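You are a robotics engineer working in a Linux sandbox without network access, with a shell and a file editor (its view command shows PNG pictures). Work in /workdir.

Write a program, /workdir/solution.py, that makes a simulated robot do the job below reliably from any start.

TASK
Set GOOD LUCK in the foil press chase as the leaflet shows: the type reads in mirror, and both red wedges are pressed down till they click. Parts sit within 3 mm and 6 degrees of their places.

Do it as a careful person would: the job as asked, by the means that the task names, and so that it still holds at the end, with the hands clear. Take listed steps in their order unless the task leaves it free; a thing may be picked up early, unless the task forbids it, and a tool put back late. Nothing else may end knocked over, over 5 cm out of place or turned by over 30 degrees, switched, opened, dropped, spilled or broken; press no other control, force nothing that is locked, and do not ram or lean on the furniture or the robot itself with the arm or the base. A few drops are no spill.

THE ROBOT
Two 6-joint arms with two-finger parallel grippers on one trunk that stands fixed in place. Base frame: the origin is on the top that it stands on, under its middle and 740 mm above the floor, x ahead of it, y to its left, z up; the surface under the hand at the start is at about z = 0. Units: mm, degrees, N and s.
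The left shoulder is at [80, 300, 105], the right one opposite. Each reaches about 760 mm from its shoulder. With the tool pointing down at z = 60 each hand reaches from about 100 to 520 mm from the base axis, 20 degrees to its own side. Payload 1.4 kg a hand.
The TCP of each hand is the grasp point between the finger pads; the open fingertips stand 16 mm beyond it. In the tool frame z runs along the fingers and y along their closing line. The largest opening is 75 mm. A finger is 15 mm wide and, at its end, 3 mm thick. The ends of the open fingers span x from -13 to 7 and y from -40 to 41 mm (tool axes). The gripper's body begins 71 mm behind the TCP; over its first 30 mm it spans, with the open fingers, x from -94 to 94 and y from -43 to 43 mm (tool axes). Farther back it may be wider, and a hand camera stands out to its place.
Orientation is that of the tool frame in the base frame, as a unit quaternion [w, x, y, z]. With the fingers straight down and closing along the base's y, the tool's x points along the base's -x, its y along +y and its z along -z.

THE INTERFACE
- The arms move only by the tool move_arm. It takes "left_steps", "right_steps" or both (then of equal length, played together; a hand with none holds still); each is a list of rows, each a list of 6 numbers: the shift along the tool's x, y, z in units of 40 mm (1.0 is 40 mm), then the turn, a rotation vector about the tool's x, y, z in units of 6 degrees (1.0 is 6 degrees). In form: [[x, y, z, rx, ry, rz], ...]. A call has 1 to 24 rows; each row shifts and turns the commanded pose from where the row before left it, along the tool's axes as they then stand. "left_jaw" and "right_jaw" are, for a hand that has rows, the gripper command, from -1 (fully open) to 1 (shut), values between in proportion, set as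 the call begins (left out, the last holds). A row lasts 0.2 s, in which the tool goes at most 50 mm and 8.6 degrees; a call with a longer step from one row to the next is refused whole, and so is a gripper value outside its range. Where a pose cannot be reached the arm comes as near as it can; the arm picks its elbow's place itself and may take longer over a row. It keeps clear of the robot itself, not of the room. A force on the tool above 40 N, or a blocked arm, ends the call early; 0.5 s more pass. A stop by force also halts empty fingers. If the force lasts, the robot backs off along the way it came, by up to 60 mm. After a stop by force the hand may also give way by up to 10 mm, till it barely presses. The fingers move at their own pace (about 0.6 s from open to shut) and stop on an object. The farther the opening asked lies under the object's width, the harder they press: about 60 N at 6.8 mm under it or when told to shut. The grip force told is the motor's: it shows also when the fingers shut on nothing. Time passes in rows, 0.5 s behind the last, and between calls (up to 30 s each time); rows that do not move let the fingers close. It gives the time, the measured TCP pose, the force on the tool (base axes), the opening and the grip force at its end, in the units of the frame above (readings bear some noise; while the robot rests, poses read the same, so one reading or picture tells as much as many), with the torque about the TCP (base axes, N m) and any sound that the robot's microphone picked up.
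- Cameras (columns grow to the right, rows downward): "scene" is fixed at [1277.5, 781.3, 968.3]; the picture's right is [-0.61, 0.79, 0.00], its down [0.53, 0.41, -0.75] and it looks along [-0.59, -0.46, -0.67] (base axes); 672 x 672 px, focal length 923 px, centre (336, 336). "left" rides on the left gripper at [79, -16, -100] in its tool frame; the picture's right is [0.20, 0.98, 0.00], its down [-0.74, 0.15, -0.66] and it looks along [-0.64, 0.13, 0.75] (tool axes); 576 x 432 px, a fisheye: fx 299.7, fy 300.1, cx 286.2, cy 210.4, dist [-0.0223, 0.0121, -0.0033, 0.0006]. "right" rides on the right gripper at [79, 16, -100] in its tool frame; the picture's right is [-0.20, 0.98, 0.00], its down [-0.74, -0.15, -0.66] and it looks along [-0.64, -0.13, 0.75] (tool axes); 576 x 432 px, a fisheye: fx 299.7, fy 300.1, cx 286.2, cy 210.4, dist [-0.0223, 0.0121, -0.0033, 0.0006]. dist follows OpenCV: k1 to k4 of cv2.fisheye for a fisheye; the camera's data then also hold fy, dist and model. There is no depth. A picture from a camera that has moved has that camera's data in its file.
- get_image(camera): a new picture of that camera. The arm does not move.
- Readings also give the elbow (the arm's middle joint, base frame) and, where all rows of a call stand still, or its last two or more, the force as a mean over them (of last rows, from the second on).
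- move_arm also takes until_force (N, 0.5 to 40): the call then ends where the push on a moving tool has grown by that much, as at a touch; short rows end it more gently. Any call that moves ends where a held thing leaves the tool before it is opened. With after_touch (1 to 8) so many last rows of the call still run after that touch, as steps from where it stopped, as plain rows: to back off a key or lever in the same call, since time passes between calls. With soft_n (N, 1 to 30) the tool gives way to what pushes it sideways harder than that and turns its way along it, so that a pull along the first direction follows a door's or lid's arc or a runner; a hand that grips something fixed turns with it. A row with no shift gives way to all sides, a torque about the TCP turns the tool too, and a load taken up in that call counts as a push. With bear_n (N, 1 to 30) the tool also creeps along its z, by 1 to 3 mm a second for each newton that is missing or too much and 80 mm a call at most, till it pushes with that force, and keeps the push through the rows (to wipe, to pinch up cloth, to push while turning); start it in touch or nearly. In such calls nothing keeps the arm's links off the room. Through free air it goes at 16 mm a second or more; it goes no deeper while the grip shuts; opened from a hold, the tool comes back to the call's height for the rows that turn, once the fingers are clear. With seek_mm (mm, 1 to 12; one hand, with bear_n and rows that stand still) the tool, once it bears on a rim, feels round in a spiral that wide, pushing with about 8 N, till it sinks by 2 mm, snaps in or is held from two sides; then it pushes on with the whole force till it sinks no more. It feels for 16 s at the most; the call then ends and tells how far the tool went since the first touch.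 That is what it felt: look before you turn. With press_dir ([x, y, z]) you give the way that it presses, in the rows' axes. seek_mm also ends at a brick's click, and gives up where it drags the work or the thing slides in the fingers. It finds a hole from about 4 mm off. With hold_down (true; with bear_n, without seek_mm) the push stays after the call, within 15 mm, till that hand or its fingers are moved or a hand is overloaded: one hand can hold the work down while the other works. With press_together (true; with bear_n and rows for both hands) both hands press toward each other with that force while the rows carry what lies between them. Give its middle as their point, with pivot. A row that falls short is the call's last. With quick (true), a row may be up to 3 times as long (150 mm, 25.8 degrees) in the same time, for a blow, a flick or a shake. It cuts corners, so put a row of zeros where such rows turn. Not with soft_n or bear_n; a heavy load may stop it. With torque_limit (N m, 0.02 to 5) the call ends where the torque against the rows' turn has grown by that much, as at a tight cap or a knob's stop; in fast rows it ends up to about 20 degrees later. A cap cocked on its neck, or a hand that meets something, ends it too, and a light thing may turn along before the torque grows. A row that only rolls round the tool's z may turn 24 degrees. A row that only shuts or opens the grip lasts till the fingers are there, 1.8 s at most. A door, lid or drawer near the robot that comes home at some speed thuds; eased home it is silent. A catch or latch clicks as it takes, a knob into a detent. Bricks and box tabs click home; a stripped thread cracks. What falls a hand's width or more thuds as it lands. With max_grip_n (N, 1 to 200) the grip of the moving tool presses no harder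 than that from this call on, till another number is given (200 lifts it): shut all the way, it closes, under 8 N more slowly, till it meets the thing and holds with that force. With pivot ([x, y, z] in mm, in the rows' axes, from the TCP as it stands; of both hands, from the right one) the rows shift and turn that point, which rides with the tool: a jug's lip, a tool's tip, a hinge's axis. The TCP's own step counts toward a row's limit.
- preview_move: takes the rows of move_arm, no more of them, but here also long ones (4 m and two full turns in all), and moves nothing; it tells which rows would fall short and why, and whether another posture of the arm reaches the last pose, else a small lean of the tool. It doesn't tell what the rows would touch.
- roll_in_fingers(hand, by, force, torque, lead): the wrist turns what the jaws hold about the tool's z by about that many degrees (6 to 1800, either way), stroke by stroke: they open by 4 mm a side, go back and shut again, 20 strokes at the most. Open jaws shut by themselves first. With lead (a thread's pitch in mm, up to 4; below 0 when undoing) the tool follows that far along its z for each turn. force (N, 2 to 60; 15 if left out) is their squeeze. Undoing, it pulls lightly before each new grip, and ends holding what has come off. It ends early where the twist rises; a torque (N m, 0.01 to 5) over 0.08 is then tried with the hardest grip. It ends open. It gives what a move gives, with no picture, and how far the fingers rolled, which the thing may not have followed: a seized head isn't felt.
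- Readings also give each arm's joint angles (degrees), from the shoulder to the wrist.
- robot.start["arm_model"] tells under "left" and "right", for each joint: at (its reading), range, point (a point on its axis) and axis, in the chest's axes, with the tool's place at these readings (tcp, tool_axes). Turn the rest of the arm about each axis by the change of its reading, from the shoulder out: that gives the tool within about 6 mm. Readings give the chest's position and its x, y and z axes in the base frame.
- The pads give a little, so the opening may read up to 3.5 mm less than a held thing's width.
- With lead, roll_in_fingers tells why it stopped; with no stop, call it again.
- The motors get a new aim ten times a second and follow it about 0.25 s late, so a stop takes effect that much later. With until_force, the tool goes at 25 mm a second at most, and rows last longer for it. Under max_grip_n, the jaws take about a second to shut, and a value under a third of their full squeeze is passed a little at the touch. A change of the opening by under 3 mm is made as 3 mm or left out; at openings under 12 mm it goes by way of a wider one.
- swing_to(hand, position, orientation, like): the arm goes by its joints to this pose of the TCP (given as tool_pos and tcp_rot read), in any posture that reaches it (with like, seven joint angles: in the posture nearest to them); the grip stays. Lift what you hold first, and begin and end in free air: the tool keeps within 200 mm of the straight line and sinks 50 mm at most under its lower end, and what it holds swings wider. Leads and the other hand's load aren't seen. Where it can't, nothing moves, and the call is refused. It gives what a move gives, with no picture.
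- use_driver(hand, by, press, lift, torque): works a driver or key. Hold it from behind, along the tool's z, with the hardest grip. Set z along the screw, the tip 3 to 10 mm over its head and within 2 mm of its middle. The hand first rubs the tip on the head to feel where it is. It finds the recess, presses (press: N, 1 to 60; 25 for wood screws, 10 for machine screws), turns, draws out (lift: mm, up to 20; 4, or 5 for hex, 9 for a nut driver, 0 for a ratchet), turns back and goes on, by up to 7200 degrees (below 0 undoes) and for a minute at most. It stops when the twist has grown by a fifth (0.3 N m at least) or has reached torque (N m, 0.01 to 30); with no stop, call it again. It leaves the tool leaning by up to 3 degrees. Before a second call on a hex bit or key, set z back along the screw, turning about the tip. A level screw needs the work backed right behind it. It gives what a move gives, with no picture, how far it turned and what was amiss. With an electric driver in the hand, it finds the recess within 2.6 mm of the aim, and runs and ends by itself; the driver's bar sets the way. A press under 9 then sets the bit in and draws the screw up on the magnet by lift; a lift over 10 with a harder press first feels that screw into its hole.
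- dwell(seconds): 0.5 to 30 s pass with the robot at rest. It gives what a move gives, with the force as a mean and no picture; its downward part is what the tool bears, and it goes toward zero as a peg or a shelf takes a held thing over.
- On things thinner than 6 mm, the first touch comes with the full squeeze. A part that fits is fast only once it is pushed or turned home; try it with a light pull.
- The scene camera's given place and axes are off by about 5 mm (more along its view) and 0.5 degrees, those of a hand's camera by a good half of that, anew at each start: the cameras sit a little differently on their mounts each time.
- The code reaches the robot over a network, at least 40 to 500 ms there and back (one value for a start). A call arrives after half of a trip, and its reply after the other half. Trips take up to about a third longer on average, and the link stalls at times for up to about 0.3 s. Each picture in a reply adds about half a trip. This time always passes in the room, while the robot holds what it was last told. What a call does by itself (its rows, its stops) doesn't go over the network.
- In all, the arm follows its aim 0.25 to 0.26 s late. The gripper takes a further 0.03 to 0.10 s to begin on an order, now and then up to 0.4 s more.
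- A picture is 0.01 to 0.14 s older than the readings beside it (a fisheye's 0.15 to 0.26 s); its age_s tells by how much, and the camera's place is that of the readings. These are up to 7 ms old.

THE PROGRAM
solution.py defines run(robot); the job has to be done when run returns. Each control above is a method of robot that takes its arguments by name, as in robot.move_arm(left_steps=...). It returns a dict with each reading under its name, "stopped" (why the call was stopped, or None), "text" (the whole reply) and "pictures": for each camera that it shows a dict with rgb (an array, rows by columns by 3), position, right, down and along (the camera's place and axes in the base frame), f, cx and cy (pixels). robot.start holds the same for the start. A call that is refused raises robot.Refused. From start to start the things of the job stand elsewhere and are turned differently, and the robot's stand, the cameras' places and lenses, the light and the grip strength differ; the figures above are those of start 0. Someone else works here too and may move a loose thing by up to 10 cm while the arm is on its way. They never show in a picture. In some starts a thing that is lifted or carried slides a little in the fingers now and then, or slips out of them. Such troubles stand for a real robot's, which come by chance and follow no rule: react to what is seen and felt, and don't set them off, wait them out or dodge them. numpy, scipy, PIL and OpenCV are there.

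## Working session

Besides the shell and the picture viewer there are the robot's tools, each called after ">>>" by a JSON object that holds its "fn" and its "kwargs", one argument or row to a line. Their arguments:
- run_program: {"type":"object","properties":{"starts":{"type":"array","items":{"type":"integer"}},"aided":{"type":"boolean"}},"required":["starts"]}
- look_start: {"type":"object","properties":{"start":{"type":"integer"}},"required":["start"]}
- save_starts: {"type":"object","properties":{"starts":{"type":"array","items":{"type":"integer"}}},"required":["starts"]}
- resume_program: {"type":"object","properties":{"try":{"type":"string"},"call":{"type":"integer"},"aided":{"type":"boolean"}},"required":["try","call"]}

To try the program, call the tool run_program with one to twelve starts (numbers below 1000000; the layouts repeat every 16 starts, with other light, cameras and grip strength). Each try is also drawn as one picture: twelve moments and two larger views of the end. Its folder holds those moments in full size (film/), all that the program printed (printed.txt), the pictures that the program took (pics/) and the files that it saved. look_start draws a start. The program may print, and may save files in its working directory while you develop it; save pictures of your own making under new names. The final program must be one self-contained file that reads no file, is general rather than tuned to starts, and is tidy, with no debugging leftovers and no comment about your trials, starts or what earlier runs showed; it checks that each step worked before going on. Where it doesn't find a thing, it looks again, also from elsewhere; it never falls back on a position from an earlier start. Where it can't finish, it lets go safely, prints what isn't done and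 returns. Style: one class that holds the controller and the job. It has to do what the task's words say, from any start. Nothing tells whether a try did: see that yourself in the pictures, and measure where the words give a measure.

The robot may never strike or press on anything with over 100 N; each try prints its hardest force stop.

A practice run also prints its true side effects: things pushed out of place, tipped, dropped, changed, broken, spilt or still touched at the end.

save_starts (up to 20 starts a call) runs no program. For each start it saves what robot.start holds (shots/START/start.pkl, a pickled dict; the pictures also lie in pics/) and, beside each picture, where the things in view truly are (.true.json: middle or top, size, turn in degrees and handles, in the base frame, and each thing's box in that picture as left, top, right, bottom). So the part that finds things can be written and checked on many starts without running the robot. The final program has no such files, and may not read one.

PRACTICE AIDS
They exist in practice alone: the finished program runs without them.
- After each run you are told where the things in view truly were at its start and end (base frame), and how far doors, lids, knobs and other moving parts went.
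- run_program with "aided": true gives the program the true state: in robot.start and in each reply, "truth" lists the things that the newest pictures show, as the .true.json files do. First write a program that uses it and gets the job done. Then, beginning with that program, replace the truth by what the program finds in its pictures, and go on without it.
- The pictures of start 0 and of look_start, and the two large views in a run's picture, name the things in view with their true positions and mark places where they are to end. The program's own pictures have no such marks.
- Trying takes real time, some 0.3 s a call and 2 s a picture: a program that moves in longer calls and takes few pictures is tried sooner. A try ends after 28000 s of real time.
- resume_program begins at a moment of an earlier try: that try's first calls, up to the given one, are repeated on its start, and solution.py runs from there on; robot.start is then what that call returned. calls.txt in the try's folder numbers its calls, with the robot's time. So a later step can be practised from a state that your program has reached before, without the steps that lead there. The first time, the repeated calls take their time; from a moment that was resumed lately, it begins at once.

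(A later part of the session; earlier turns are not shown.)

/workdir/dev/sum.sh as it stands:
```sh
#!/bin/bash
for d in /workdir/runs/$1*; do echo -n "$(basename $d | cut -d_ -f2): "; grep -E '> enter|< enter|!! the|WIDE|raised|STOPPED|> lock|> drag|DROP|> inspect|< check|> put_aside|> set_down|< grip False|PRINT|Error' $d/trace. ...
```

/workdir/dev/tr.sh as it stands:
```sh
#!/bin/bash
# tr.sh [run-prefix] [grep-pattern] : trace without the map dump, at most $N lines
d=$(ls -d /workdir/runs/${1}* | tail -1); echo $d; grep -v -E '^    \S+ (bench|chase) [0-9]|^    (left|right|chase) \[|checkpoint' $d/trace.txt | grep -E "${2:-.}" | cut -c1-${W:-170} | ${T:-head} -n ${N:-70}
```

View /workdir/dev/m0.png

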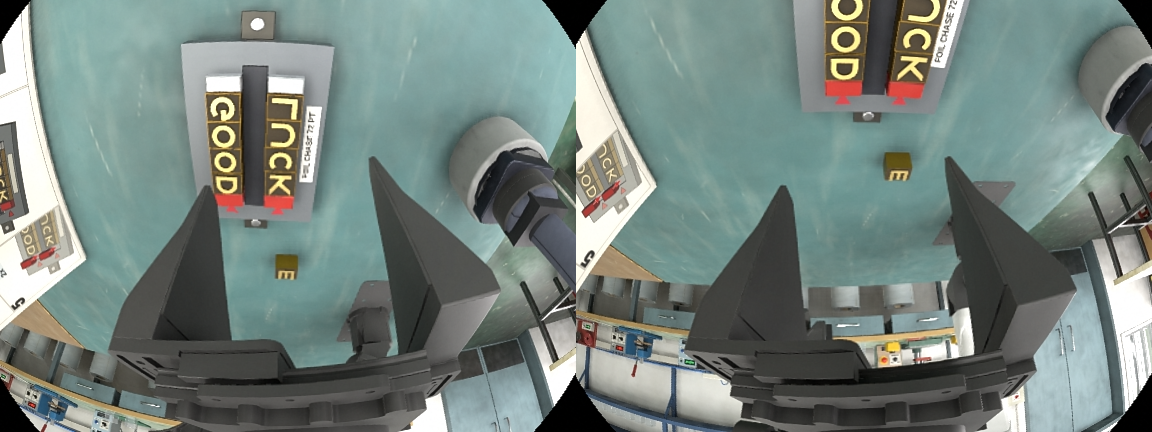

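>>> {"fn": "run_program", "kwargs": {
  "starts": [188,189,190,191,192,193,194,195,196,197,198,199]
}}

```text
start 188: the program ran to its end; ended at 998 s after 509 calls; force stops 0; side effects: none; picture: runs/055_start188/film.png
truly, at the start (base frame, mm): line spacing bar middle [194.0, 108.0, 5.0], turned -89.0 degrees; end spacer middle [258.0, -254.0, 10.0], turned 103.0 degrees; letter g type block middle [123.0, 125.0, 12.0], turned 86.0 degrees; letter o type block middle [380.0, 276.0, 12.0], turned -63.0 degrees; letter o type block middle [336.0, -297.0, 12.0], turned 175.0 degrees; end spacer middle [305.0, 143.0, 10.0], turned 33.0 degrees; letter l type block middle [226.0, -210.0, 12.0], turned -44.0 degrees; letter u type block middle [392.0, -2.0, 12.0], turned -164.0 degrees; letter c type block middle [139.0, 198.0, 12.0], turned -12.0 degrees; letter k type block middle [223.0, 328.0, 12.0], turned -169.0 degrees; locking wedge middle [378.0, -102.0, 7.0], turned 116.0 degrees; locking wedge middle [352.0, -193.0, 7.0], turned 171.0 degrees; letter t type block middle [310.0, -220.0, 12.0], turned -94.0 degrees; letter e type block middle [250.0, 160.0, 12.0], turned -90.0 degrees; leaflet middle [554.0, 3.0, 133.0], turned -83.0 degrees
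truly, at the end (base frame, mm): line spacing bar middle [285.0, 0.0, 11.0], turned -90.0 degrees; end spacer middle [263.0, -52.0, 16.0], turned 90.0 degrees; letter g type block middle [307.0, -35.0, 18.0], turned -90.0 degrees; letter o type block middle [307.0, -13.0, 18.0], turned -90.0 degrees; letter o type block middle [307.0, 10.0, 18.0], turned -90.0 degrees; end spacer middle [307.0, -52.0, 16.0], turned -90.0 degrees; letter l type block middle [263.0, -37.0, 18.0], turned -90.0 degrees; letter u type block middle [263.0, -15.0, 18.0], turned -90.0 degrees; letter c type block middle [263.0, 7.0, 18.0], turned -90.0 degrees; letter k type block middle [264.0, 31.0, 18.0], turned -90.0 degrees; locking wedge middle [307.0, 51.0, 17.0], turned 90.0 degrees; locking wedge middle [263.0, 51.0, 17.0], turned 90.0 degrees; letter t type block middle [310.0, -220.0, 12.0], turned -94.0 degrees; letter e type block middle [250.0, 160.0, 12.0], turned -90.0 degrees; leaflet middle [554.0, 3.0, 133.0], turned -83.0 degrees
GOOD LUCK is set, and both wedges have clicked.

start 189: the program ran to its end; ended at 918 s after 555 calls; force stops 0; side effects: none; picture: runs/055_start189/film.png
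truly, at the start (base frame, mm): line spacing bar middle [589.0, 315.0, 5.0], turned -9.0 degrees; end spacer middle [309.0, 220.0, 10.0], turned 20.0 degrees; letter g type block middle [514.0, 72.0, 12.0], turned 160.0 degrees; letter o type block middle [449.0, 331.0, 12.0], turned -107.0 degrees; letter o type block middle [471.0, 287.0, 12.0], turned 73.0 degrees; letter d type block middle [230.0, 323.0, 12.0], turned 87.0 degrees; end spacer middle [307.0, 115.0, 10.0], turned 172.0 degrees; letter l type block middle [659.0, 187.0, 12.0], turned 104.0 degrees; letter u type block middle [65.0, 123.0, 12.0], turned -174.0 degrees; letter c type block middle [753.0, 182.0, 12.0], turned 179.0 degrees; letter k type block middle [711.0, 153.0, 12.0], turned 99.0 degrees; locking wedge middle [113.0, 43.0, 7.0], turned 131.0 degrees; leaflet middle [440.0, -133.0, 133.0], turned 171.0 degrees; letter t type block middle [230.0, 140.0, 12.0], turned 176.0 degrees; letter e type block middle [610.0, 200.0, 12.0], turned 180.0 degrees; leaflet middle [450.0, -571.0, 133.0], turned 0.0 degrees
truly, at the end (base frame, mm): line spacing bar middle [450.0, 165.0, 11.0], turned 0.0 degrees; end spacer middle [398.0, 187.0, 16.0], turned 0.0 degrees; letter g type block middle [415.0, 143.0, 18.0], turned 180.0 degrees; letter o type block middle [460.0, 143.0, 18.0], turned 180.0 degrees; letter o type block middle [437.0, 143.0, 18.0], turned 180.0 degrees; letter d type block middle [482.0, 143.0, 18.0], turned 180.0 degrees; end spacer middle [398.0, 143.0, 16.0], turned 180.0 degrees; letter l type block middle [413.0, 187.0, 18.0], turned -180.0 degrees; letter u type block middle [435.0, 187.0, 18.0], turned -180.0 degrees; letter c type block middle [457.0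, 187.0, 18.0], turned -180.0 degrees; letter k type block middle [481.0, 187.0, 18.0], turned -180.0 degrees; locking wedge middle [501.0, 187.0, 17.0], turned 0.0 degrees; locking wedge middle [501.0, 143.0, 17.0], turned 0.0 degrees; letter t type block middle [230.0, 140.0, 12.0], turned 176.0 degrees; leaflet middle [440.0, -133.0, 133.0], turned 171.0 degrees; leaflet middle [450.0, -571.0, 133.0], turned 0.0 degrees
GOOD LUCK is set, and both wedges have clicked.

start 190: the program ran to its end; ended at 837 s after 526 calls; force stops 0; side effects: none; picture: runs/055_start190/film.png
truly, at the start (base frame, mm): line spacing bar middle [349.0, 146.0, 5.0], turned -41.0 degrees; end spacer middle [371.0, -109.0, 10.0], turned -30.0 degrees; letter o type block middle [403.0, -10.0, 12.0], turned -4.0 degrees; letter o type block middle [138.0, 2.0, 12.0], turned 105.0 degrees; letter d type block middle [356.0, -356.0, 12.0], turned -68.0 degrees; end spacer middle [139.0, -90.0, 10.0], turned 17.0 degrees; letter l type block middle [251.0, -168.0, 12.0], turned -148.0 degrees; letter u type block middle [424.0, -295.0, 12.0], turned -10.0 degrees; letter c type block middle [145.0, 104.0, 12.0], turned -117.0 degrees; letter k type block middle [258.0, 325.0, 12.0], turned 90.0 degrees; locking wedge middle [244.0, -353.0, 7.0], turned -91.0 degrees; locking wedge middle [372.0, -57.0, 7.0], turned -69.0 degrees; letter t type block middle [260.0, -220.0, 12.0], turned -94.0 degrees; leaflet middle [562.0, 49.0, 133.0], turned -97.0 degrees
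truly, at the end (base frame, mm): line spacing bar middle [235.0, 0.0, 11.0], turned -90.0 degrees; end spacer middle [213.0, -52.0, 16.0], turned 90.0 degrees; letter g type block middle [257.0, -35.0, 18.0], turned -90.0 degrees; letter o type block middle [257.0, -13.0, 18.0], turned 90.0 degrees; letter o type block middle [257.0, 10.0, 18.0], turned 90.0 degrees; letter d type block middle [257.0, 32.0, 18.0], turned -90.0 degrees; end spacer middle [257.0, -52.0, 16.0], turned 90.0 degrees; letter l type block middle [213.0, -37.0, 18.0], turned -90.0 degrees; letter u type block middle [213.0, -15.0, 18.0], turned -90.0 degrees; letter c type block middle [213.0, 7.0, 18.0], turned -90.0 degrees; letter k type block middle [213.0, 31.0, 18.0], turned -90.0 degrees; locking wedge middle [213.0, 51.0, 17.0], turned 90.0 degrees; locking wedge middle [257.0, 51.0, 17.0], turned -90.0 degrees; letter t type block middle [260.0, -220.0, 12.0], turned -94.0 degrees; letter e type block middle [200.0, 160.0, 12.0], turned -90.0 degrees; leaflet middle [562.0, 49.0, 133.0], turned -97.0 degrees
GOOD LUCK is set, and both wedges have clicked.

start 191: the program ran to its end; ended at 770 s after 492 calls; force stops 0; side effects: none; picture: runs/055_start191/film.png
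truly, at the start (base frame, mm): line spacing bar middle [115.0, 16.0, 5.0], turned 54.0 degrees; end spacer middle [279.0, -355.0, 10.0], turned -145.0 degrees; letter g type block middle [412.0, 287.0, 12.0], turned -77.0 degrees; letter o type block middle [393.0, -88.0, 12.0], turned -145.0 degrees; letter o type block middle [394.0, 216.0, 12.0], turned -173.0 degrees; letter d type block middle [280.0, -165.0, 12.0], turned 86.0 degrees; end spacer middle [351.0, -273.0, 10.0], turned 1.0 degrees; letter l type block middle [434.0, 103.0, 12.0], turned 174.0 degrees; letter u type block middle [487.0, -214.0, 12.0], turned 141.0 degrees; letter c type block middle [359.0, -9.0, 12.0], turned 8.0 degrees; letter k type block middle [108.0, 131.0, 12.0], turned -48.0 degrees; locking wedge middle [439.0, -11.0, 7.0], turned -115.0 degrees; locking wedge middle [313.0, 148.0, 7.0], turned -155.0 degrees; letter t type block middle [310.0, -220.0, 12.0], turned -94.0 degrees; letter e type block middle [250.0, 160.0, 12.0], turned -90.0 degrees; leaflet middle [577.0, 70.0, 133.0], turned -89.0 degrees
truly, at the end (base frame, mm): line spacing bar middle [285.0, 0.0, 11.0], turned 90.0 degrees; end spacer middle [307.0, -52.0, 16.0], turned -90.0 degrees; letter g type block middle [307.0, -35.0, 18.0], turned -90.0 degrees; letter o type block middle [307.0, -13.0, 18.0], turned -90.0 degrees; letter o type block middle [307.0, 10.0, 18.0], turned 90.0 degrees; letter d type block middle [307.0, 32.0, 18.0], turned -90.0 degrees; end spacer middle [263.0, -52.0, 16.0], turned 90.0 degrees; letter l type block middle [263.0, -37.0, 18.0], turned -90.0 degrees; letter u type block middle [263.0, -15.0, 18.0], turned -90.0 degrees; letter c type block middle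 [264.0, 7.0, 18.0], turned -90.0 degrees; letter k type block middle [263.0, 30.0, 18.0], turned -90.0 degrees; locking wedge middle [263.0, 51.0, 17.0], turned 90.0 degrees; locking wedge middle [307.0, 51.0, 17.0], turned -90.0 degrees; letter t type block middle [310.0, -220.0, 12.0], turned -94.0 degrees; letter e type block middle [250.0, 160.0, 12.0], turned -90.0 degrees; leaflet middle [577.0, 70.0, 133.0], turned -89.0 degrees
GOOD LUCK is set, and both wedges have clicked.

start 192: the program ran to its end; ended at 988 s after 622 calls; force stops 0; side effects: none; picture: runs/055_start192/film.png
truly, at the start (base frame, mm): line spacing bar middle [796.0, 248.0, 5.0], turned -29.0 degrees; end spacer middle [299.0, 209.0, 10.0], turned 18.0 degrees; letter g type block middle [501.0, 42.0, 12.0], turned -46.0 degrees; letter o type block middle [703.0, 166.0, 12.0], turned -119.0 degrees; letter o type block middle [338.0, -5.0, 12.0], turned -145.0 degrees; letter d type block middle [445.0, 78.0, 12.0], turned 150.0 degrees; end spacer middle [220.0, 56.0, 10.0], turned 100.0 degrees; letter l type block middle [490.0, 345.0, 12.0], turned -11.0 degrees; letter u type block middle [105.0, 79.0, 12.0], turned 27.0 degrees; letter c type block middle [551.0, 95.0, 12.0], turned -80.0 degrees; letter k type block middle [652.0, 7.0, 12.0], turned -165.0 degrees; locking wedge middle [350.0, 264.0, 7.0], turned 55.0 degrees; leaflet middle [479.0, -148.0, 133.0], turned 180.0 degrees; letter t type block middle [230.0, 140.0, 12.0], turned 176.0 degrees; letter e type block middle [610.0, 200.0, 12.0], turned 180.0 degrees; leaflet middle [450.0, -571.0, 133.0], turned 0.0 degrees
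truly, at the end (base frame, mm): line spacing bar middle [450.0, 165.0, 11.0], turned 0.0 degrees; end spacer middle [398.0, 187.0, 16.0], turned 0.0 degrees; letter g type block middle [415.0, 143.0, 18.0], turned 180.0 degrees; letter o type block middle [460.0, 143.0, 18.0], turned 0.0 degrees; letter o type block middle [437.0, 143.0, 18.0], turned -180.0 degrees; letter d type block middle [482.0, 143.0, 18.0], turned 180.0 degrees; end spacer middle [398.0, 143.0, 16.0], turned 180.0 degrees; letter l type block middle [413.0, 187.0, 18.0], turned -180.0 degrees; letter u type block middle [435.0, 187.0, 18.0], turned -180.0 degrees; letter c type block middle [457.0, 187.0, 18.0], turned -180.0 degrees; letter k type block middle [481.0, 187.0, 18.0], turned -180.0 degrees; locking wedge middle [501.0, 187.0, 17.0], turned 0.0 degrees; locking wedge middle [501.0, 143.0, 17.0], turned 0.0 degrees; letter t type block middle [230.0, 140.0, 12.0], turned 176.0 degrees; leaflet middle [479.0, -148.0, 133.0], turned 180.0 degrees; leaflet middle [450.0, -571.0, 133.0], turned 0.0 degrees
Trouble with the wedge: no free way.
Trouble with the wedge: no free way.
GOOD LUCK is set, and both wedges have clicked.

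start 193: the program ran to its end; ended at 886 s after 539 calls; force stops 0; side effects: none; picture: runs/055_start193/film.png
truly, at the start (base frame, mm): line spacing bar middle [338.0, 232.0, 5.0], turned -6.0 degrees; end spacer middle [340.0, -314.0, 10.0], turned 30.0 degrees; letter o type block middle [312.0, 132.0, 12.0], turned 108.0 degrees; letter o type block middle [137.0, 110.0, 12.0], turned 176.0 degrees; letter d type block middle [387.0, -148.0, 12.0], turned -97.0 degrees; end spacer middle [349.0, 5.0, 10.0], turned 83.0 degrees; letter l type block middle [138.0, 173.0, 12.0], turned -34.0 degrees; letter u type block middle [108.0, -31.0, 12.0], turned -105.0 degrees; letter c type block middle [304.0, 385.0, 12.0], turned 88.0 degrees; letter k type block middle [264.0, 137.0, 12.0], turned -112.0 degrees; locking wedge middle [316.0, -144.0, 7.0], turned -35.0 degrees; locking wedge middle [352.0, 75.0, 7.0], turned 108.0 degrees; letter t type block middle [260.0, -220.0, 12.0], turned -94.0 degrees; letter e type block middle [200.0, 160.0, 12.0], turned -90.0 degrees; leaflet middle [557.0, -31.0, 133.0], turned -97.0 degrees
truly, at the end (base frame, mm): line spacing bar middle [235.0, 0.0, 11.0], turned -90.0 degrees; end spacer middle [213.0, -52.0, 16.0], turned 90.0 degrees; letter g type block middle [257.0, -35.0, 18.0], turned -90.0 degrees; letter o type block middle [257.0, 10.0, 18.0], turned -90.0 degrees; letter o type block middle [257.0, -13.0, 18.0], turned -90.0 degrees; letter d type block middle [257.0, 32.0, 18.0], turned -90.0 degrees; end spacer middle [257.0, -52.0, 16.0], turned 90.0 degrees; letter l type block middle [213.0, -37.0, 18.0], turned -90.0 degrees; letter u type block middle [213.0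, -15.0, 18.0], turned -90.0 degrees; letter c type block middle [213.0, 7.0, 18.0], turned -90.0 degrees; letter k type block middle [213.0, 31.0, 18.0], turned -90.0 degrees; locking wedge middle [213.0, 51.0, 17.0], turned 90.0 degrees; locking wedge middle [257.0, 51.0, 17.0], turned 90.0 degrees; letter t type block middle [260.0, -220.0, 12.0], turned -94.0 degrees; letter e type block middle [200.0, 160.0, 12.0], turned -90.0 degrees; leaflet middle [557.0, -31.0, 133.0], turned -97.0 degrees
Trouble with the O: the O slipped out of the fingers.
GOOD LUCK is set, and both wedges have clicked.

start 194: the program ran to its end; ended at 819 s after 528 calls; force stops 0; side effects: none; picture: runs/055_start194/film.png
truly, at the start (base frame, mm): line spacing bar middle [153.0, 199.0, 5.0], turned 23.0 degrees; end spacer middle [143.0, -279.0, 10.0], turned -128.0 degrees; letter g type block middle [384.0, 130.0, 12.0], turned 94.0 degrees; letter o type block middle [202.0, 130.0, 12.0], turned -171.0 degrees; letter o type block middle [149.0, 82.0, 12.0], turned -154.0 degrees; letter d type block middle [192.0, -320.0, 12.0], turned -116.0 degrees; end spacer middle [150.0, -17.0, 10.0], turned -30.0 degrees; letter l type block middle [346.0, 175.0, 12.0], turned -51.0 degrees; letter u type block middle [228.0, -121.0, 12.0], turned 82.0 degrees; letter c type block middle [420.0, 1.0, 12.0], turned 31.0 degrees; letter k type block middle [234.0, 343.0, 12.0], turned -16.0 degrees; locking wedge middle [411.0, -81.0, 7.0], turned 122.0 degrees; locking wedge middle [408.0, -288.0, 7.0], turned 159.0 degrees; letter t type block middle [310.0, -220.0, 12.0], turned -94.0 degrees; letter e type block middle [250.0, 160.0, 12.0], turned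 -90.0 degrees; leaflet middle [589.0, -33.0, 133.0], turned -85.0 degrees
truly, at the end (base frame, mm): line spacing bar middle [285.0, 0.0, 11.0], turned -90.0 degrees; end spacer middle [263.0, -52.0, 16.0], turned -90.0 degrees; letter g type block middle [307.0, -35.0, 18.0], turned -90.0 degrees; letter o type block middle [307.0, -13.0, 18.0], turned -90.0 degrees; letter o type block middle [307.0, 10.0, 18.0], turned -90.0 degrees; letter d type block middle [307.0, 32.0, 18.0], turned -90.0 degrees; end spacer middle [307.0, -52.0, 16.0], turned 90.0 degrees; letter l type block middle [263.0, -37.0, 18.0], turned -90.0 degrees; letter u type block middle [263.0, -15.0, 18.0], turned -90.0 degrees; letter c type block middle [263.0, 7.0, 18.0], turned -90.0 degrees; letter k type block middle [263.0, 31.0, 18.0], turned -90.0 degrees; locking wedge middle [307.0, 51.0, 17.0], turned -90.0 degrees; locking wedge middle [263.0, 51.0, 17.0], turned 90.0 degrees; letter t type block middle [310.0, -220.0, 12.0], turned -94.0 degrees; leaflet middle [589.0, -33.0, 133.0], turned -85.0 degrees
GOOD LUCK is set, and both wedges have clicked.

start 195: the program ran to its end; ended at 836 s after 555 calls; force stops 0; side effects: none; picture: runs/055_start195/film.png
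truly, at the start (base frame, mm): line spacing bar middle [204.0, 118.0, 5.0], turned -29.0 degrees; end spacer middle [449.0, -510.0, 10.0], turned 30.0 degrees; letter g type block middle [308.0, -87.0, 12.0], turned 57.0 degrees; letter o type block middle [112.0, -30.0, 12.0], turned -150.0 degrees; letter o type block middle [466.0, -347.0, 12.0], turned -165.0 degrees; letter d type block middle [619.0, -521.0, 12.0], turned -119.0 degrees; end spacer middle [460.0, -158.0, 10.0], turned -2.0 degrees; letter l type block middle [162.0, -111.0, 12.0], turned 34.0 degrees; letter u type block middle [555.0, -245.0, 12.0], turned -148.0 degrees; letter c type block middle [497.0, -187.0, 12.0], turned -74.0 degrees; letter k type block middle [352.0, -57.0, 12.0], turned 169.0 degrees; locking wedge middle [707.0, -346.0, 7.0], turned 90.0 degrees; locking wedge middle [473.0, -560.0, 7.0], turned -27.0 degrees; letter t type block middle [516.0, -361.0, 12.0], turned -49.0 degrees; leaflet middle [516.0, 59.0, 133.0], turned -50.0 degrees; letter e type block middle [205.0, -134.0, 12.0], turned -45.0 degrees
truly, at the end (base frame, mm): line spacing bar middle [343.0, -223.0, 11.0], turned -45.0 degrees; end spacer middle [365.0, -275.0, 16.0], turned -45.0 degrees; letter g type block middle [383.0, -232.0, 18.0], turned -45.0 degrees; letter o type block middle [351.0, -200.0, 18.0], turned 135.0 degrees; letter o type block middle [368.0, -216.0, 18.0], turned 135.0 degrees; letter d type block middle [336.0, -185.0, 18.0], turned -45.0 degrees; end spacer middle [396.0, -244.0, 16.0], turned -45.0 degrees; letter l type block middle [354.0, -264.0, 18.0], turned -45.0 degrees; letter u type block middle [338.0, -249.0, 18.0], turned -45.0 degrees; letter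 c type block middle [322.0, -233.0, 18.0], turned -45.0 degrees; letter k type block middle [305.0, -217.0, 18.0], turned -45.0 degrees; locking wedge middle [291.0, -202.0, 17.0], turned -45.0 degrees; locking wedge middle [322.0, -171.0, 17.0], turned 135.0 degrees; letter e type block middle [205.0, -134.0, 12.0], turned -45.0 degrees; letter t type block middle [516.0, -361.0, 12.0], turned -49.0 degrees; leaflet middle [516.0, 59.0, 133.0], turned -50.0 degrees
Trouble with the D: the D slipped out of the fingers.
GOOD LUCK is set, and both wedges have clicked.

start 196: the program ran to its end; ended at 839 s after 544 calls; force stops 0; side effects: none; picture: runs/055_start196/film.png
truly, at the start (base frame, mm): line spacing bar middle [396.0, 107.0, 5.0], turned -113.0 degrees; end spacer middle [396.0, -4.0, 10.0], turned 131.0 degrees; letter g type block middle [275.0, 236.0, 12.0], turned 126.0 degrees; letter o type block middle [159.0, 38.0, 12.0], turned -68.0 degrees; letter o type block middle [408.0, -172.0, 12.0], turned -121.0 degrees; letter d type block middle [199.0, 179.0, 12.0], turned -172.0 degrees; end spacer middle [329.0, -351.0, 10.0], turned -62.0 degrees; letter l type block middle [412.0, 341.0, 12.0], turned -129.0 degrees; letter u type block middle [75.0, -100.0, 12.0], turned 82.0 degrees; letter c type block middle [227.0, 390.0, 12.0], turned 118.0 degrees; letter k type block middle [358.0, 283.0, 12.0], turned 129.0 degrees; locking wedge middle [382.0, -255.0, 7.0], turned -71.0 degrees; locking wedge middle [470.0, -304.0, 7.0], turned -70.0 degrees; letter t type block middle [310.0, -220.0, 12.0], turned -94.0 degrees; letter e type block middle [250.0, 160.0, 12.0], turned -90.0 degrees; leaflet middle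 [584.0, 68.0, 133.0], turned -98.0 degrees
truly, at the end (base frame, mm): line spacing bar middle [285.0, 0.0, 11.0], turned -90.0 degrees; end spacer middle [307.0, -52.0, 16.0], turned -90.0 degrees; letter g type block middle [307.0, -35.0, 18.0], turned -90.0 degrees; letter o type block middle [307.0, 10.0, 18.0], turned -90.0 degrees; letter o type block middle [307.0, -13.0, 18.0], turned -90.0 degrees; letter d type block middle [307.0, 32.0, 18.0], turned -90.0 degrees; end spacer middle [263.0, -52.0, 16.0], turned 90.0 degrees; letter l type block middle [263.0, -37.0, 18.0], turned -90.0 degrees; letter u type block middle [263.0, -15.0, 18.0], turned -90.0 degrees; letter c type block middle [263.0, 7.0, 18.0], turned -90.0 degrees; letter k type block middle [263.0, 31.0, 18.0], turned -90.0 degrees; locking wedge middle [263.0, 51.0, 17.0], turned -90.0 degrees; locking wedge middle [307.0, 51.0, 17.0], turned -90.0 degrees; letter t type block middle [310.0, -220.0, 12.0], turned -94.0 degrees; letter e type block middle [250.0, 160.0, 12.0], turned -90.0 degrees; leaflet middle [584.0, 68.0, 133.0], turned -98.0 degrees
GOOD LUCK is set, and both wedges have clicked.

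start 197: the program ran to its end; ended at 986 s after 590 calls; force stops 0; side effects: none; picture: runs/055_start197/film.png
truly, at the start (base frame, mm): line spacing bar middle [435.0, 276.0, 5.0], turned -69.0 degrees; end spacer middle [461.0, -74.0, 10.0], turned 178.0 degrees; letter g type block middle [332.0, 164.0, 12.0], turned -175.0 degrees; letter o type block middle [432.0, 89.0, 12.0], turned -143.0 degrees; letter o type block middle [428.0, 19.0, 12.0], turned -8.0 degrees; letter d type block middle [450.0, 152.0, 12.0], turned 134.0 degrees; end spacer middle [323.0, -114.0, 10.0], turned 35.0 degrees; letter l type block middle [130.0, 30.0, 12.0], turned -72.0 degrees; letter u type block middle [180.0, -312.0, 12.0], turned -125.0 degrees; letter c type block middle [343.0, 306.0, 12.0], turned -61.0 degrees; letter k type block middle [208.0, 275.0, 12.0], turned 107.0 degrees; locking wedge middle [383.0, 105.0, 7.0], turned 79.0 degrees; locking wedge middle [376.0, 16.0, 7.0], turned 32.0 degrees; letter t type block middle [310.0, -170.0, 12.0], turned -94.0 degrees; letter e type block middle [250.0, 210.0, 12.0], turned -90.0 degrees; leaflet middle [605.0, 23.0, 133.0], turned -97.0 degrees
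truly, at the end (base frame, mm): line spacing bar middle [285.0, 50.0, 11.0], turned -90.0 degrees; end spacer middle [263.0, -2.0, 16.0], turned 90.0 degrees; letter g type block middle [307.0, 15.0, 18.0], turned -90.0 degrees; letter o type block middle [307.0, 60.0, 18.0], turned 90.0 degrees; letter o type block middle [307.0, 37.0, 18.0], turned 90.0 degrees; letter d type block middle [307.0, 83.0, 18.0], turned -90.0 degrees; end spacer middle [307.0, -2.0, 16.0], turned 90.0 degrees; letter l type block middle [263.0, 13.0, 18.0], turned -90.0 degrees; letter u type block middle [263.0, 35.0, 18.0], turned -90.0 degrees; letter c type block middle [263.0, 57.0, 18.0], turned -90.0 degrees; letter k type block middle [263.0, 81.0, 18.0], turned -90.0 degrees; locking wedge middle [263.0, 101.0, 17.0], turned 90.0 degrees; locking wedge middle [307.0, 101.0, 17.0], turned 90.0 degrees; letter e type block middle [250.0, 210.0, 12.0], turned -90.0 degrees; letter t type block middle [310.0, -170.0, 12.0], turned -94.0 degrees
Trouble with the bar: out of reach.
GOOD LUCK is set, and both wedges have clicked.

start 198: the program ran to its end; ended at 745 s after 493 calls; force stops 0; side effects: none; picture: runs/055_start198/film.png
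truly, at the start (base frame, mm): line spacing bar middle [126.0, -69.0, 5.0], turned 91.0 degrees; end spacer middle [373.0, -320.0, 10.0], turned -36.0 degrees; letter g type block middle [330.0, -336.0, 12.0], turned 103.0 degrees; letter o type block middle [300.0, 166.0, 12.0], turned -97.0 degrees; letter d type block middle [261.0, -463.0, 12.0], turned 83.0 degrees; end spacer middle [142.0, -241.0, 10.0], turned -102.0 degrees; letter l type block middle [391.0, -147.0, 12.0], turned -136.0 degrees; letter u type block middle [442.0, -254.0, 12.0], turned -41.0 degrees; letter c type block middle [138.0, 68.0, 12.0], turned 83.0 degrees; letter k type block middle [204.0, -37.0, 12.0], turned 148.0 degrees; locking wedge middle [426.0, -374.0, 7.0], turned 112.0 degrees; locking wedge middle [199.0, -548.0, 7.0], turned 119.0 degrees; letter t type block middle [310.0, -420.0, 12.0], turned -94.0 degrees; leaflet middle [611.0, -250.0, 133.0], turned -78.0 degrees
truly, at the end (base frame, mm): line spacing bar middle [285.0, -200.0, 11.0], turned 90.0 degrees; end spacer middle [307.0, -252.0, 16.0], turned -90.0 degrees; letter g type block middle [307.0, -235.0, 18.0], turned -90.0 degrees; letter o type block middle [307.0, -190.0, 18.0], turned -90.0 degrees; letter o type block middle [307.0, -213.0, 18.0], turned -90.0 degrees; letter d type block middle [307.0, -168.0, 18.0], turned -90.0 degrees; end spacer middle [263.0, -252.0, 16.0], turned -90.0 degrees; letter l type block middle [263.0, -237.0, 18.0], turned -90.0 degrees; letter u type block middle [263.0, -215.0, 18.0], turned -90.0 degrees; letter c type block middle [263.0, -193.0, 18.0], turned -90.0 degrees; letter k type block middle [263.0, -169.0, 18.0], turned -90.0 degrees; locking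 wedge middle [307.0, -149.0, 17.0], turned 90.0 degrees; locking wedge middle [263.0, -149.0, 17.0], turned 90.0 degrees; letter t type block middle [310.0, -420.0, 12.0], turned -94.0 degrees; letter e type block middle [250.0, -40.0, 12.0], turned -90.0 degrees; leaflet middle [611.0, -250.0, 133.0], turned -78.0 degrees
GOOD LUCK is set, and both wedges have clicked.

start 199: the program ran to its end; ended at 823 s after 559 calls; force stops 0; side effects: none; picture: runs/055_start199/film.png
truly, at the start (base frame, mm): line spacing bar middle [424.0, 496.0, 5.0], turned -135.0 degrees; end spacer middle [414.0, -17.0, 10.0], turned 5.0 degrees; letter g type block middle [154.0, 171.0, 12.0], turned -42.0 degrees; letter o type block middle [412.0, 124.0, 12.0], turned -165.0 degrees; letter d type block middle [335.0, -30.0, 12.0], turned -80.0 degrees; end spacer middle [243.0, -208.0, 10.0], turned 147.0 degrees; letter l type block middle [418.0, 245.0, 12.0], turned 2.0 degrees; letter u type block middle [165.0, -199.0, 12.0], turned 5.0 degrees; letter c type block middle [361.0, 242.0, 12.0], turned 175.0 degrees; letter k type block middle [284.0, 392.0, 12.0], turned 56.0 degrees; locking wedge middle [423.0, 58.0, 7.0], turned 58.0 degrees; locking wedge middle [408.0, 191.0, 7.0], turned 66.0 degrees; letter e type block middle [250.0, 260.0, 12.0], turned -90.0 degrees; letter t type block middle [310.0, -120.0, 12.0], turned -94.0 degrees; leaflet middle [572.0, 133.0, 133.0], turned -93.0 degrees
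truly, at the end (base frame, mm): line spacing bar middle [285.0, 100.0, 11.0], turned 90.0 degrees; end spacer middle [307.0, 48.0, 16.0], turned 90.0 degrees; letter g type block middle [307.0, 65.0, 18.0], turned -90.0 degrees; letter o type block middle [307.0, 87.0, 18.0], turned 90.0 degrees; letter o type block middle [307.0, 110.0, 18.0], turned 90.0 degrees; letter d type block middle [307.0, 133.0, 18.0], turned -90.0 degrees; end spacer middle [263.0, 48.0, 16.0], turned -90.0 degrees; letter l type block middle [263.0, 63.0, 18.0], turned -90.0 degrees; letter u type block middle [263.0, 85.0, 18.0], turned -90.0 degrees; letter c type block middle [263.0, 107.0, 18.0], turned -90.0 degrees; letter k type block middle [263.0, 131.0, 18.0], turned -90.0 degrees; locking wedge middle [307.0, 151.0, 17.0], turned 90.0 degrees; locking wedge middle [263.0, 151.0, 17.0], turned -90.0 degrees; letter e type block middle [250.0, 260.0, 12.0], turned -90.0 degrees; letter t type block middle [310.0, -120.0, 12.0], turned -94.0 degrees; leaflet middle [572.0, 133.0, 133.0], turned -93.0 degrees
Trouble with the O: out of reach.
Trouble with the wedge: it is held awry.
GOOD LUCK is set, and both wedges have clicked.
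```

```bash
cd /workdir; W=520 dev/sum.sh 055 | sed 's/PRINT Trouble with the [a-zA-Z]*: [^.]*\.//g'
```

```text
start188:  bar+ spacer+ spacer+. G+ O+ O+ D+ L+ U+ C+. K+ check=True. wedge+.. wedge+ check=True OK

start189:  bar+ spacer+ spacer+(105 nogrip) G+ O+ O+ D+. L+ U+(drag)i(292 nogrip)(drag). C+. K+ check=True.. wedge+.. wedge+ check=True OK

start190:  bar+ spacer+ spacer+. G+ O+ O+ D+ L+. U+ C+ K+ check=True.. wedge+.. wedge+ check=True OK

start191:  bar+ spacer+ spacer+ G+ O+ O+ D+. L+ U+ C+ K+ check=True.. wedge+.. wedge+ check=True OK

start192: (drag)(drag). bar+ spacer+ spacer+. G+ O+i(229 nogrip). O+ D+. L+ U+. C+i(425 nogrip). K+ check=True. wedge+.[548 grip: no free way][549 grip: no free way].. wedge+ check=True OK

start193:  bar+ spacer+ spacer+. G+[162 SLIP O][162 insert: the O slipped out of the fingers]i O+i.i. O+ D+ L+ U+ C+ K+ check=True. wedge+.. wedge+ check=True OK

start194:  bar+ spacer+. spacer+ G+ O+ O+ D+ L+. U+ C+ K+ check=True.. wedge+.. wedge+ check=True OK

start195: (55 nogrip) bar+ spacer+ spacer+. G+ O+ O+i(236 nogrip)[246 SLIP D]. D+ L+. U+ C+ K+ check=True. wedge+.. wedge+ check=True OK

start196: [WIDE bar] bar+ spacer+ spacer+. G+ O+ O+ D+. L+. U+ C+. K+ check=True. wedge+.. wedge+ check=True OK

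start197:  bar- bar- bar[56 enter: out of reach][56 insert: out of reach](aside). bar+ spacer+. spacer+. G+ O+ O+. D+ L+ U+. C+ K+ check=True. wedge+.. wedge+ check=True OK

start198:  bar+ spacer+. spacer+ G+ O+ O+ D+ L+ U+ C+ K+ check=True.. wedge+.. wedge+ check=True OK

start199:  bar+ spacer+ spacer+ G+ O+ O[181 enter: out of reach][181 insert: out of reach](aside). O+ D+ L+. U+. C+ K+ check=True. wedge+..[510 insert: it is held awry](aside). wedge+ check=True OK
```

```bash
cd /workdir && ls runs | tail -15 && ls runs/055_start188 | head -20 && ls runs/055_start188/pics | tail -5 && wc -l src/*.py
```

```text
054_start173
054_start176
054_start96
055_start188
055_start189
055_start190
055_start191
055_start192
055_start193
055_start194
055_start195
055_start196
055_start197
055_start198
055_start199
calls.txt
ck
dbg
film
film.png
log.pkl
looks.pkl
pics
printed.txt
solution.py
trace.txt
543_right.png
559_right.json
559_right.png
562_right.json
562_right.png
    93 src/a_geom.py
   166 src/b_arm.py
   376 src/c_shapes.py
   193 src/d_vision.py
   194 src/d_vision2.py
   331 src/e_state.py
   180 src/f_motion.py
   139 src/g_plan.py
   389 src/g_plan2.py
   174 src/h_job.py
  2235 total
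```

```bash
cd /workdir && N=40 W=170 dev/tr.sh 055_start197 'stage bar|enter|held|Trouble' | head -60
```

```text
/workdir/runs/055_start197
    held bar True [ 0.2  0.1  0.5 -0.1 -0.4  0.2] 
[30] 53s > enter <bar> [0. 0. 6.]h0 0
    [31] stage bar at [-1.3 -1.5 22.5 -7.5  5.   0.5] F [-0.1  0.3 -1.7] open 17.5
    held bar True [ 0.2  0.3  0.9 -0.2 -1.   0.3] 
    [34] stage bar at [-1.9 -2.3 15.1 -8.1  5.3  0.5] F [0.5 1.4 0.9] open 17.5
    [35] stage bar at [ 3.9  2.1 16.  -8.4  5.8  0.5] F [-0.9 -1.  -0.1] open 17.5
    [36] stage bar at [ 3.9  1.1 13.6 -4.4  5.1  0.3] F [0.4 1.9 4.6] open 17.5
    [37] stage bar at [ 2.9  0.4  9.5 -3.6  1.4  1.5] F [1.6 0.4 2.1] open 17.5
    [38] stage bar at [ 3.   3.8  8.1 -3.9  0.3 -1.3] F [1.  0.9 2.4] open 17.5
    [39] stage bar at [ 3.7  0.7  5.4  0.2 -1.4  0.8] F [3.6 3.6 1.8] open 17.5
    [40] stage bar at [ 5.4  1.   5.  -0.1 -1.5  0.1] F [-3.5 -1.4  3. ] open 17.5
    [41] stage bar at [-6.4  0.   6.5  0.1  1.2  0.4] F [1.3 0.9 3.4] open 17.5
[41] < enter False cpu 0.2
    held bar True [ 0.6 -0.  -0.1 -0.1 -2.   0.2] 
[43] 77s > enter <bar> [0. 0. 6.]h0 1
    held bar True [ 0.3  0.1  0.4 -0.2 -2.3  0.3] 
    [47] stage bar at [-3.  -3.5 15.9 -7.5  5.   0.3] F [ 0.1 -1.   0.6] open 17.5
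    [48] stage bar at [ 2.1  1.9 16.6 -8.2  5.8  0.3] F [-1.8 -2.5  0. ] open 17.5
    [49] stage bar at [ 2.2  0.6 14.4 -4.5  4.7 -0.1] F [-0.1  0.4  1.8] open 17.5
    [50] stage bar at [ 1.9 -0.8 10.  -3.7  1.1  1.3] F [3.3 2.8 2.8] open 17.5
    [51] stage bar at [ 1.7  2.3  8.7 -3.6  0.2 -1.4] F [-0.6 -0.5  0.8] open 17.5
    [52] stage bar at [ 2.5 -0.1  6.2  0.3 -1.5  0.6] F [ 0.4 -0.   3.4] open 17.5
    [53] stage bar at [ 4.2 -0.3  5.8  0.1 -1.7  0.5] F [-1.7 -1.2  4. ] open 17.5
    [54] stage bar at [-3.7  1.4  6.4  0.5  0.2 -0.1] F [2.3 0.2 3.3] open 17.5
[54] < enter False cpu 0.2
    held bar True [ 0.2  0.1  0.7 -0.1 -3.7  0.3] 
[56] 100s > enter <bar> [0. 0. 6.]h0 2
[56] ! enter raised out of reach
PRINT Trouble with the bar: out of reach.
    held bar True [ 0.2  0.2  0.7 -0.1 -3.6  0.3] 
    held bar True [-0.4 -0.1  0.4  0.   0.5 -0.2] 
[82] 136s > enter <bar> [0. 0. 6.]h0 0
    [83] stage bar at [-1.1 -2.6 19.4 -8.1  5.1  0.5] F [-0.9  0.5 -0.9] open 17.5
    held bar True [ 2.3 -0.  -0.2 -0.  -0.8 -0.6] 
    [86] stage bar at [-3.1 -2.7 14.8 -7.9  5.8  0.4] F [ 0.4  0.3 -0.9] open 17.5
    [87] stage bar at [ 2.3  1.1 11.2 -8.3  5.7  0.3] F [-2.2 -0.3 -1.5] open 17.5
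    [88] stage bar at [ 1.7  0.7  7.3 -4.8  5.7  0. ] F [-1.2  0.9 -1.4] open 17.5
    [89] stage bar at [ 1.5 -1.   6.1 -4.6  2.   0.9] F [ 1.1 -1.2 -0.5] open 17.5
    [90] stage bar at [ 2.2  0.5  3.7 -4.7  0.6  0.1] F [-0.  -0.1 -0.3] open 17.5
    [91] stage bar at [ 1.1 -0.9  0.7 -0.2 -0.6  1. ] F [-1.3  1.8 -0.6] open 17.5
```

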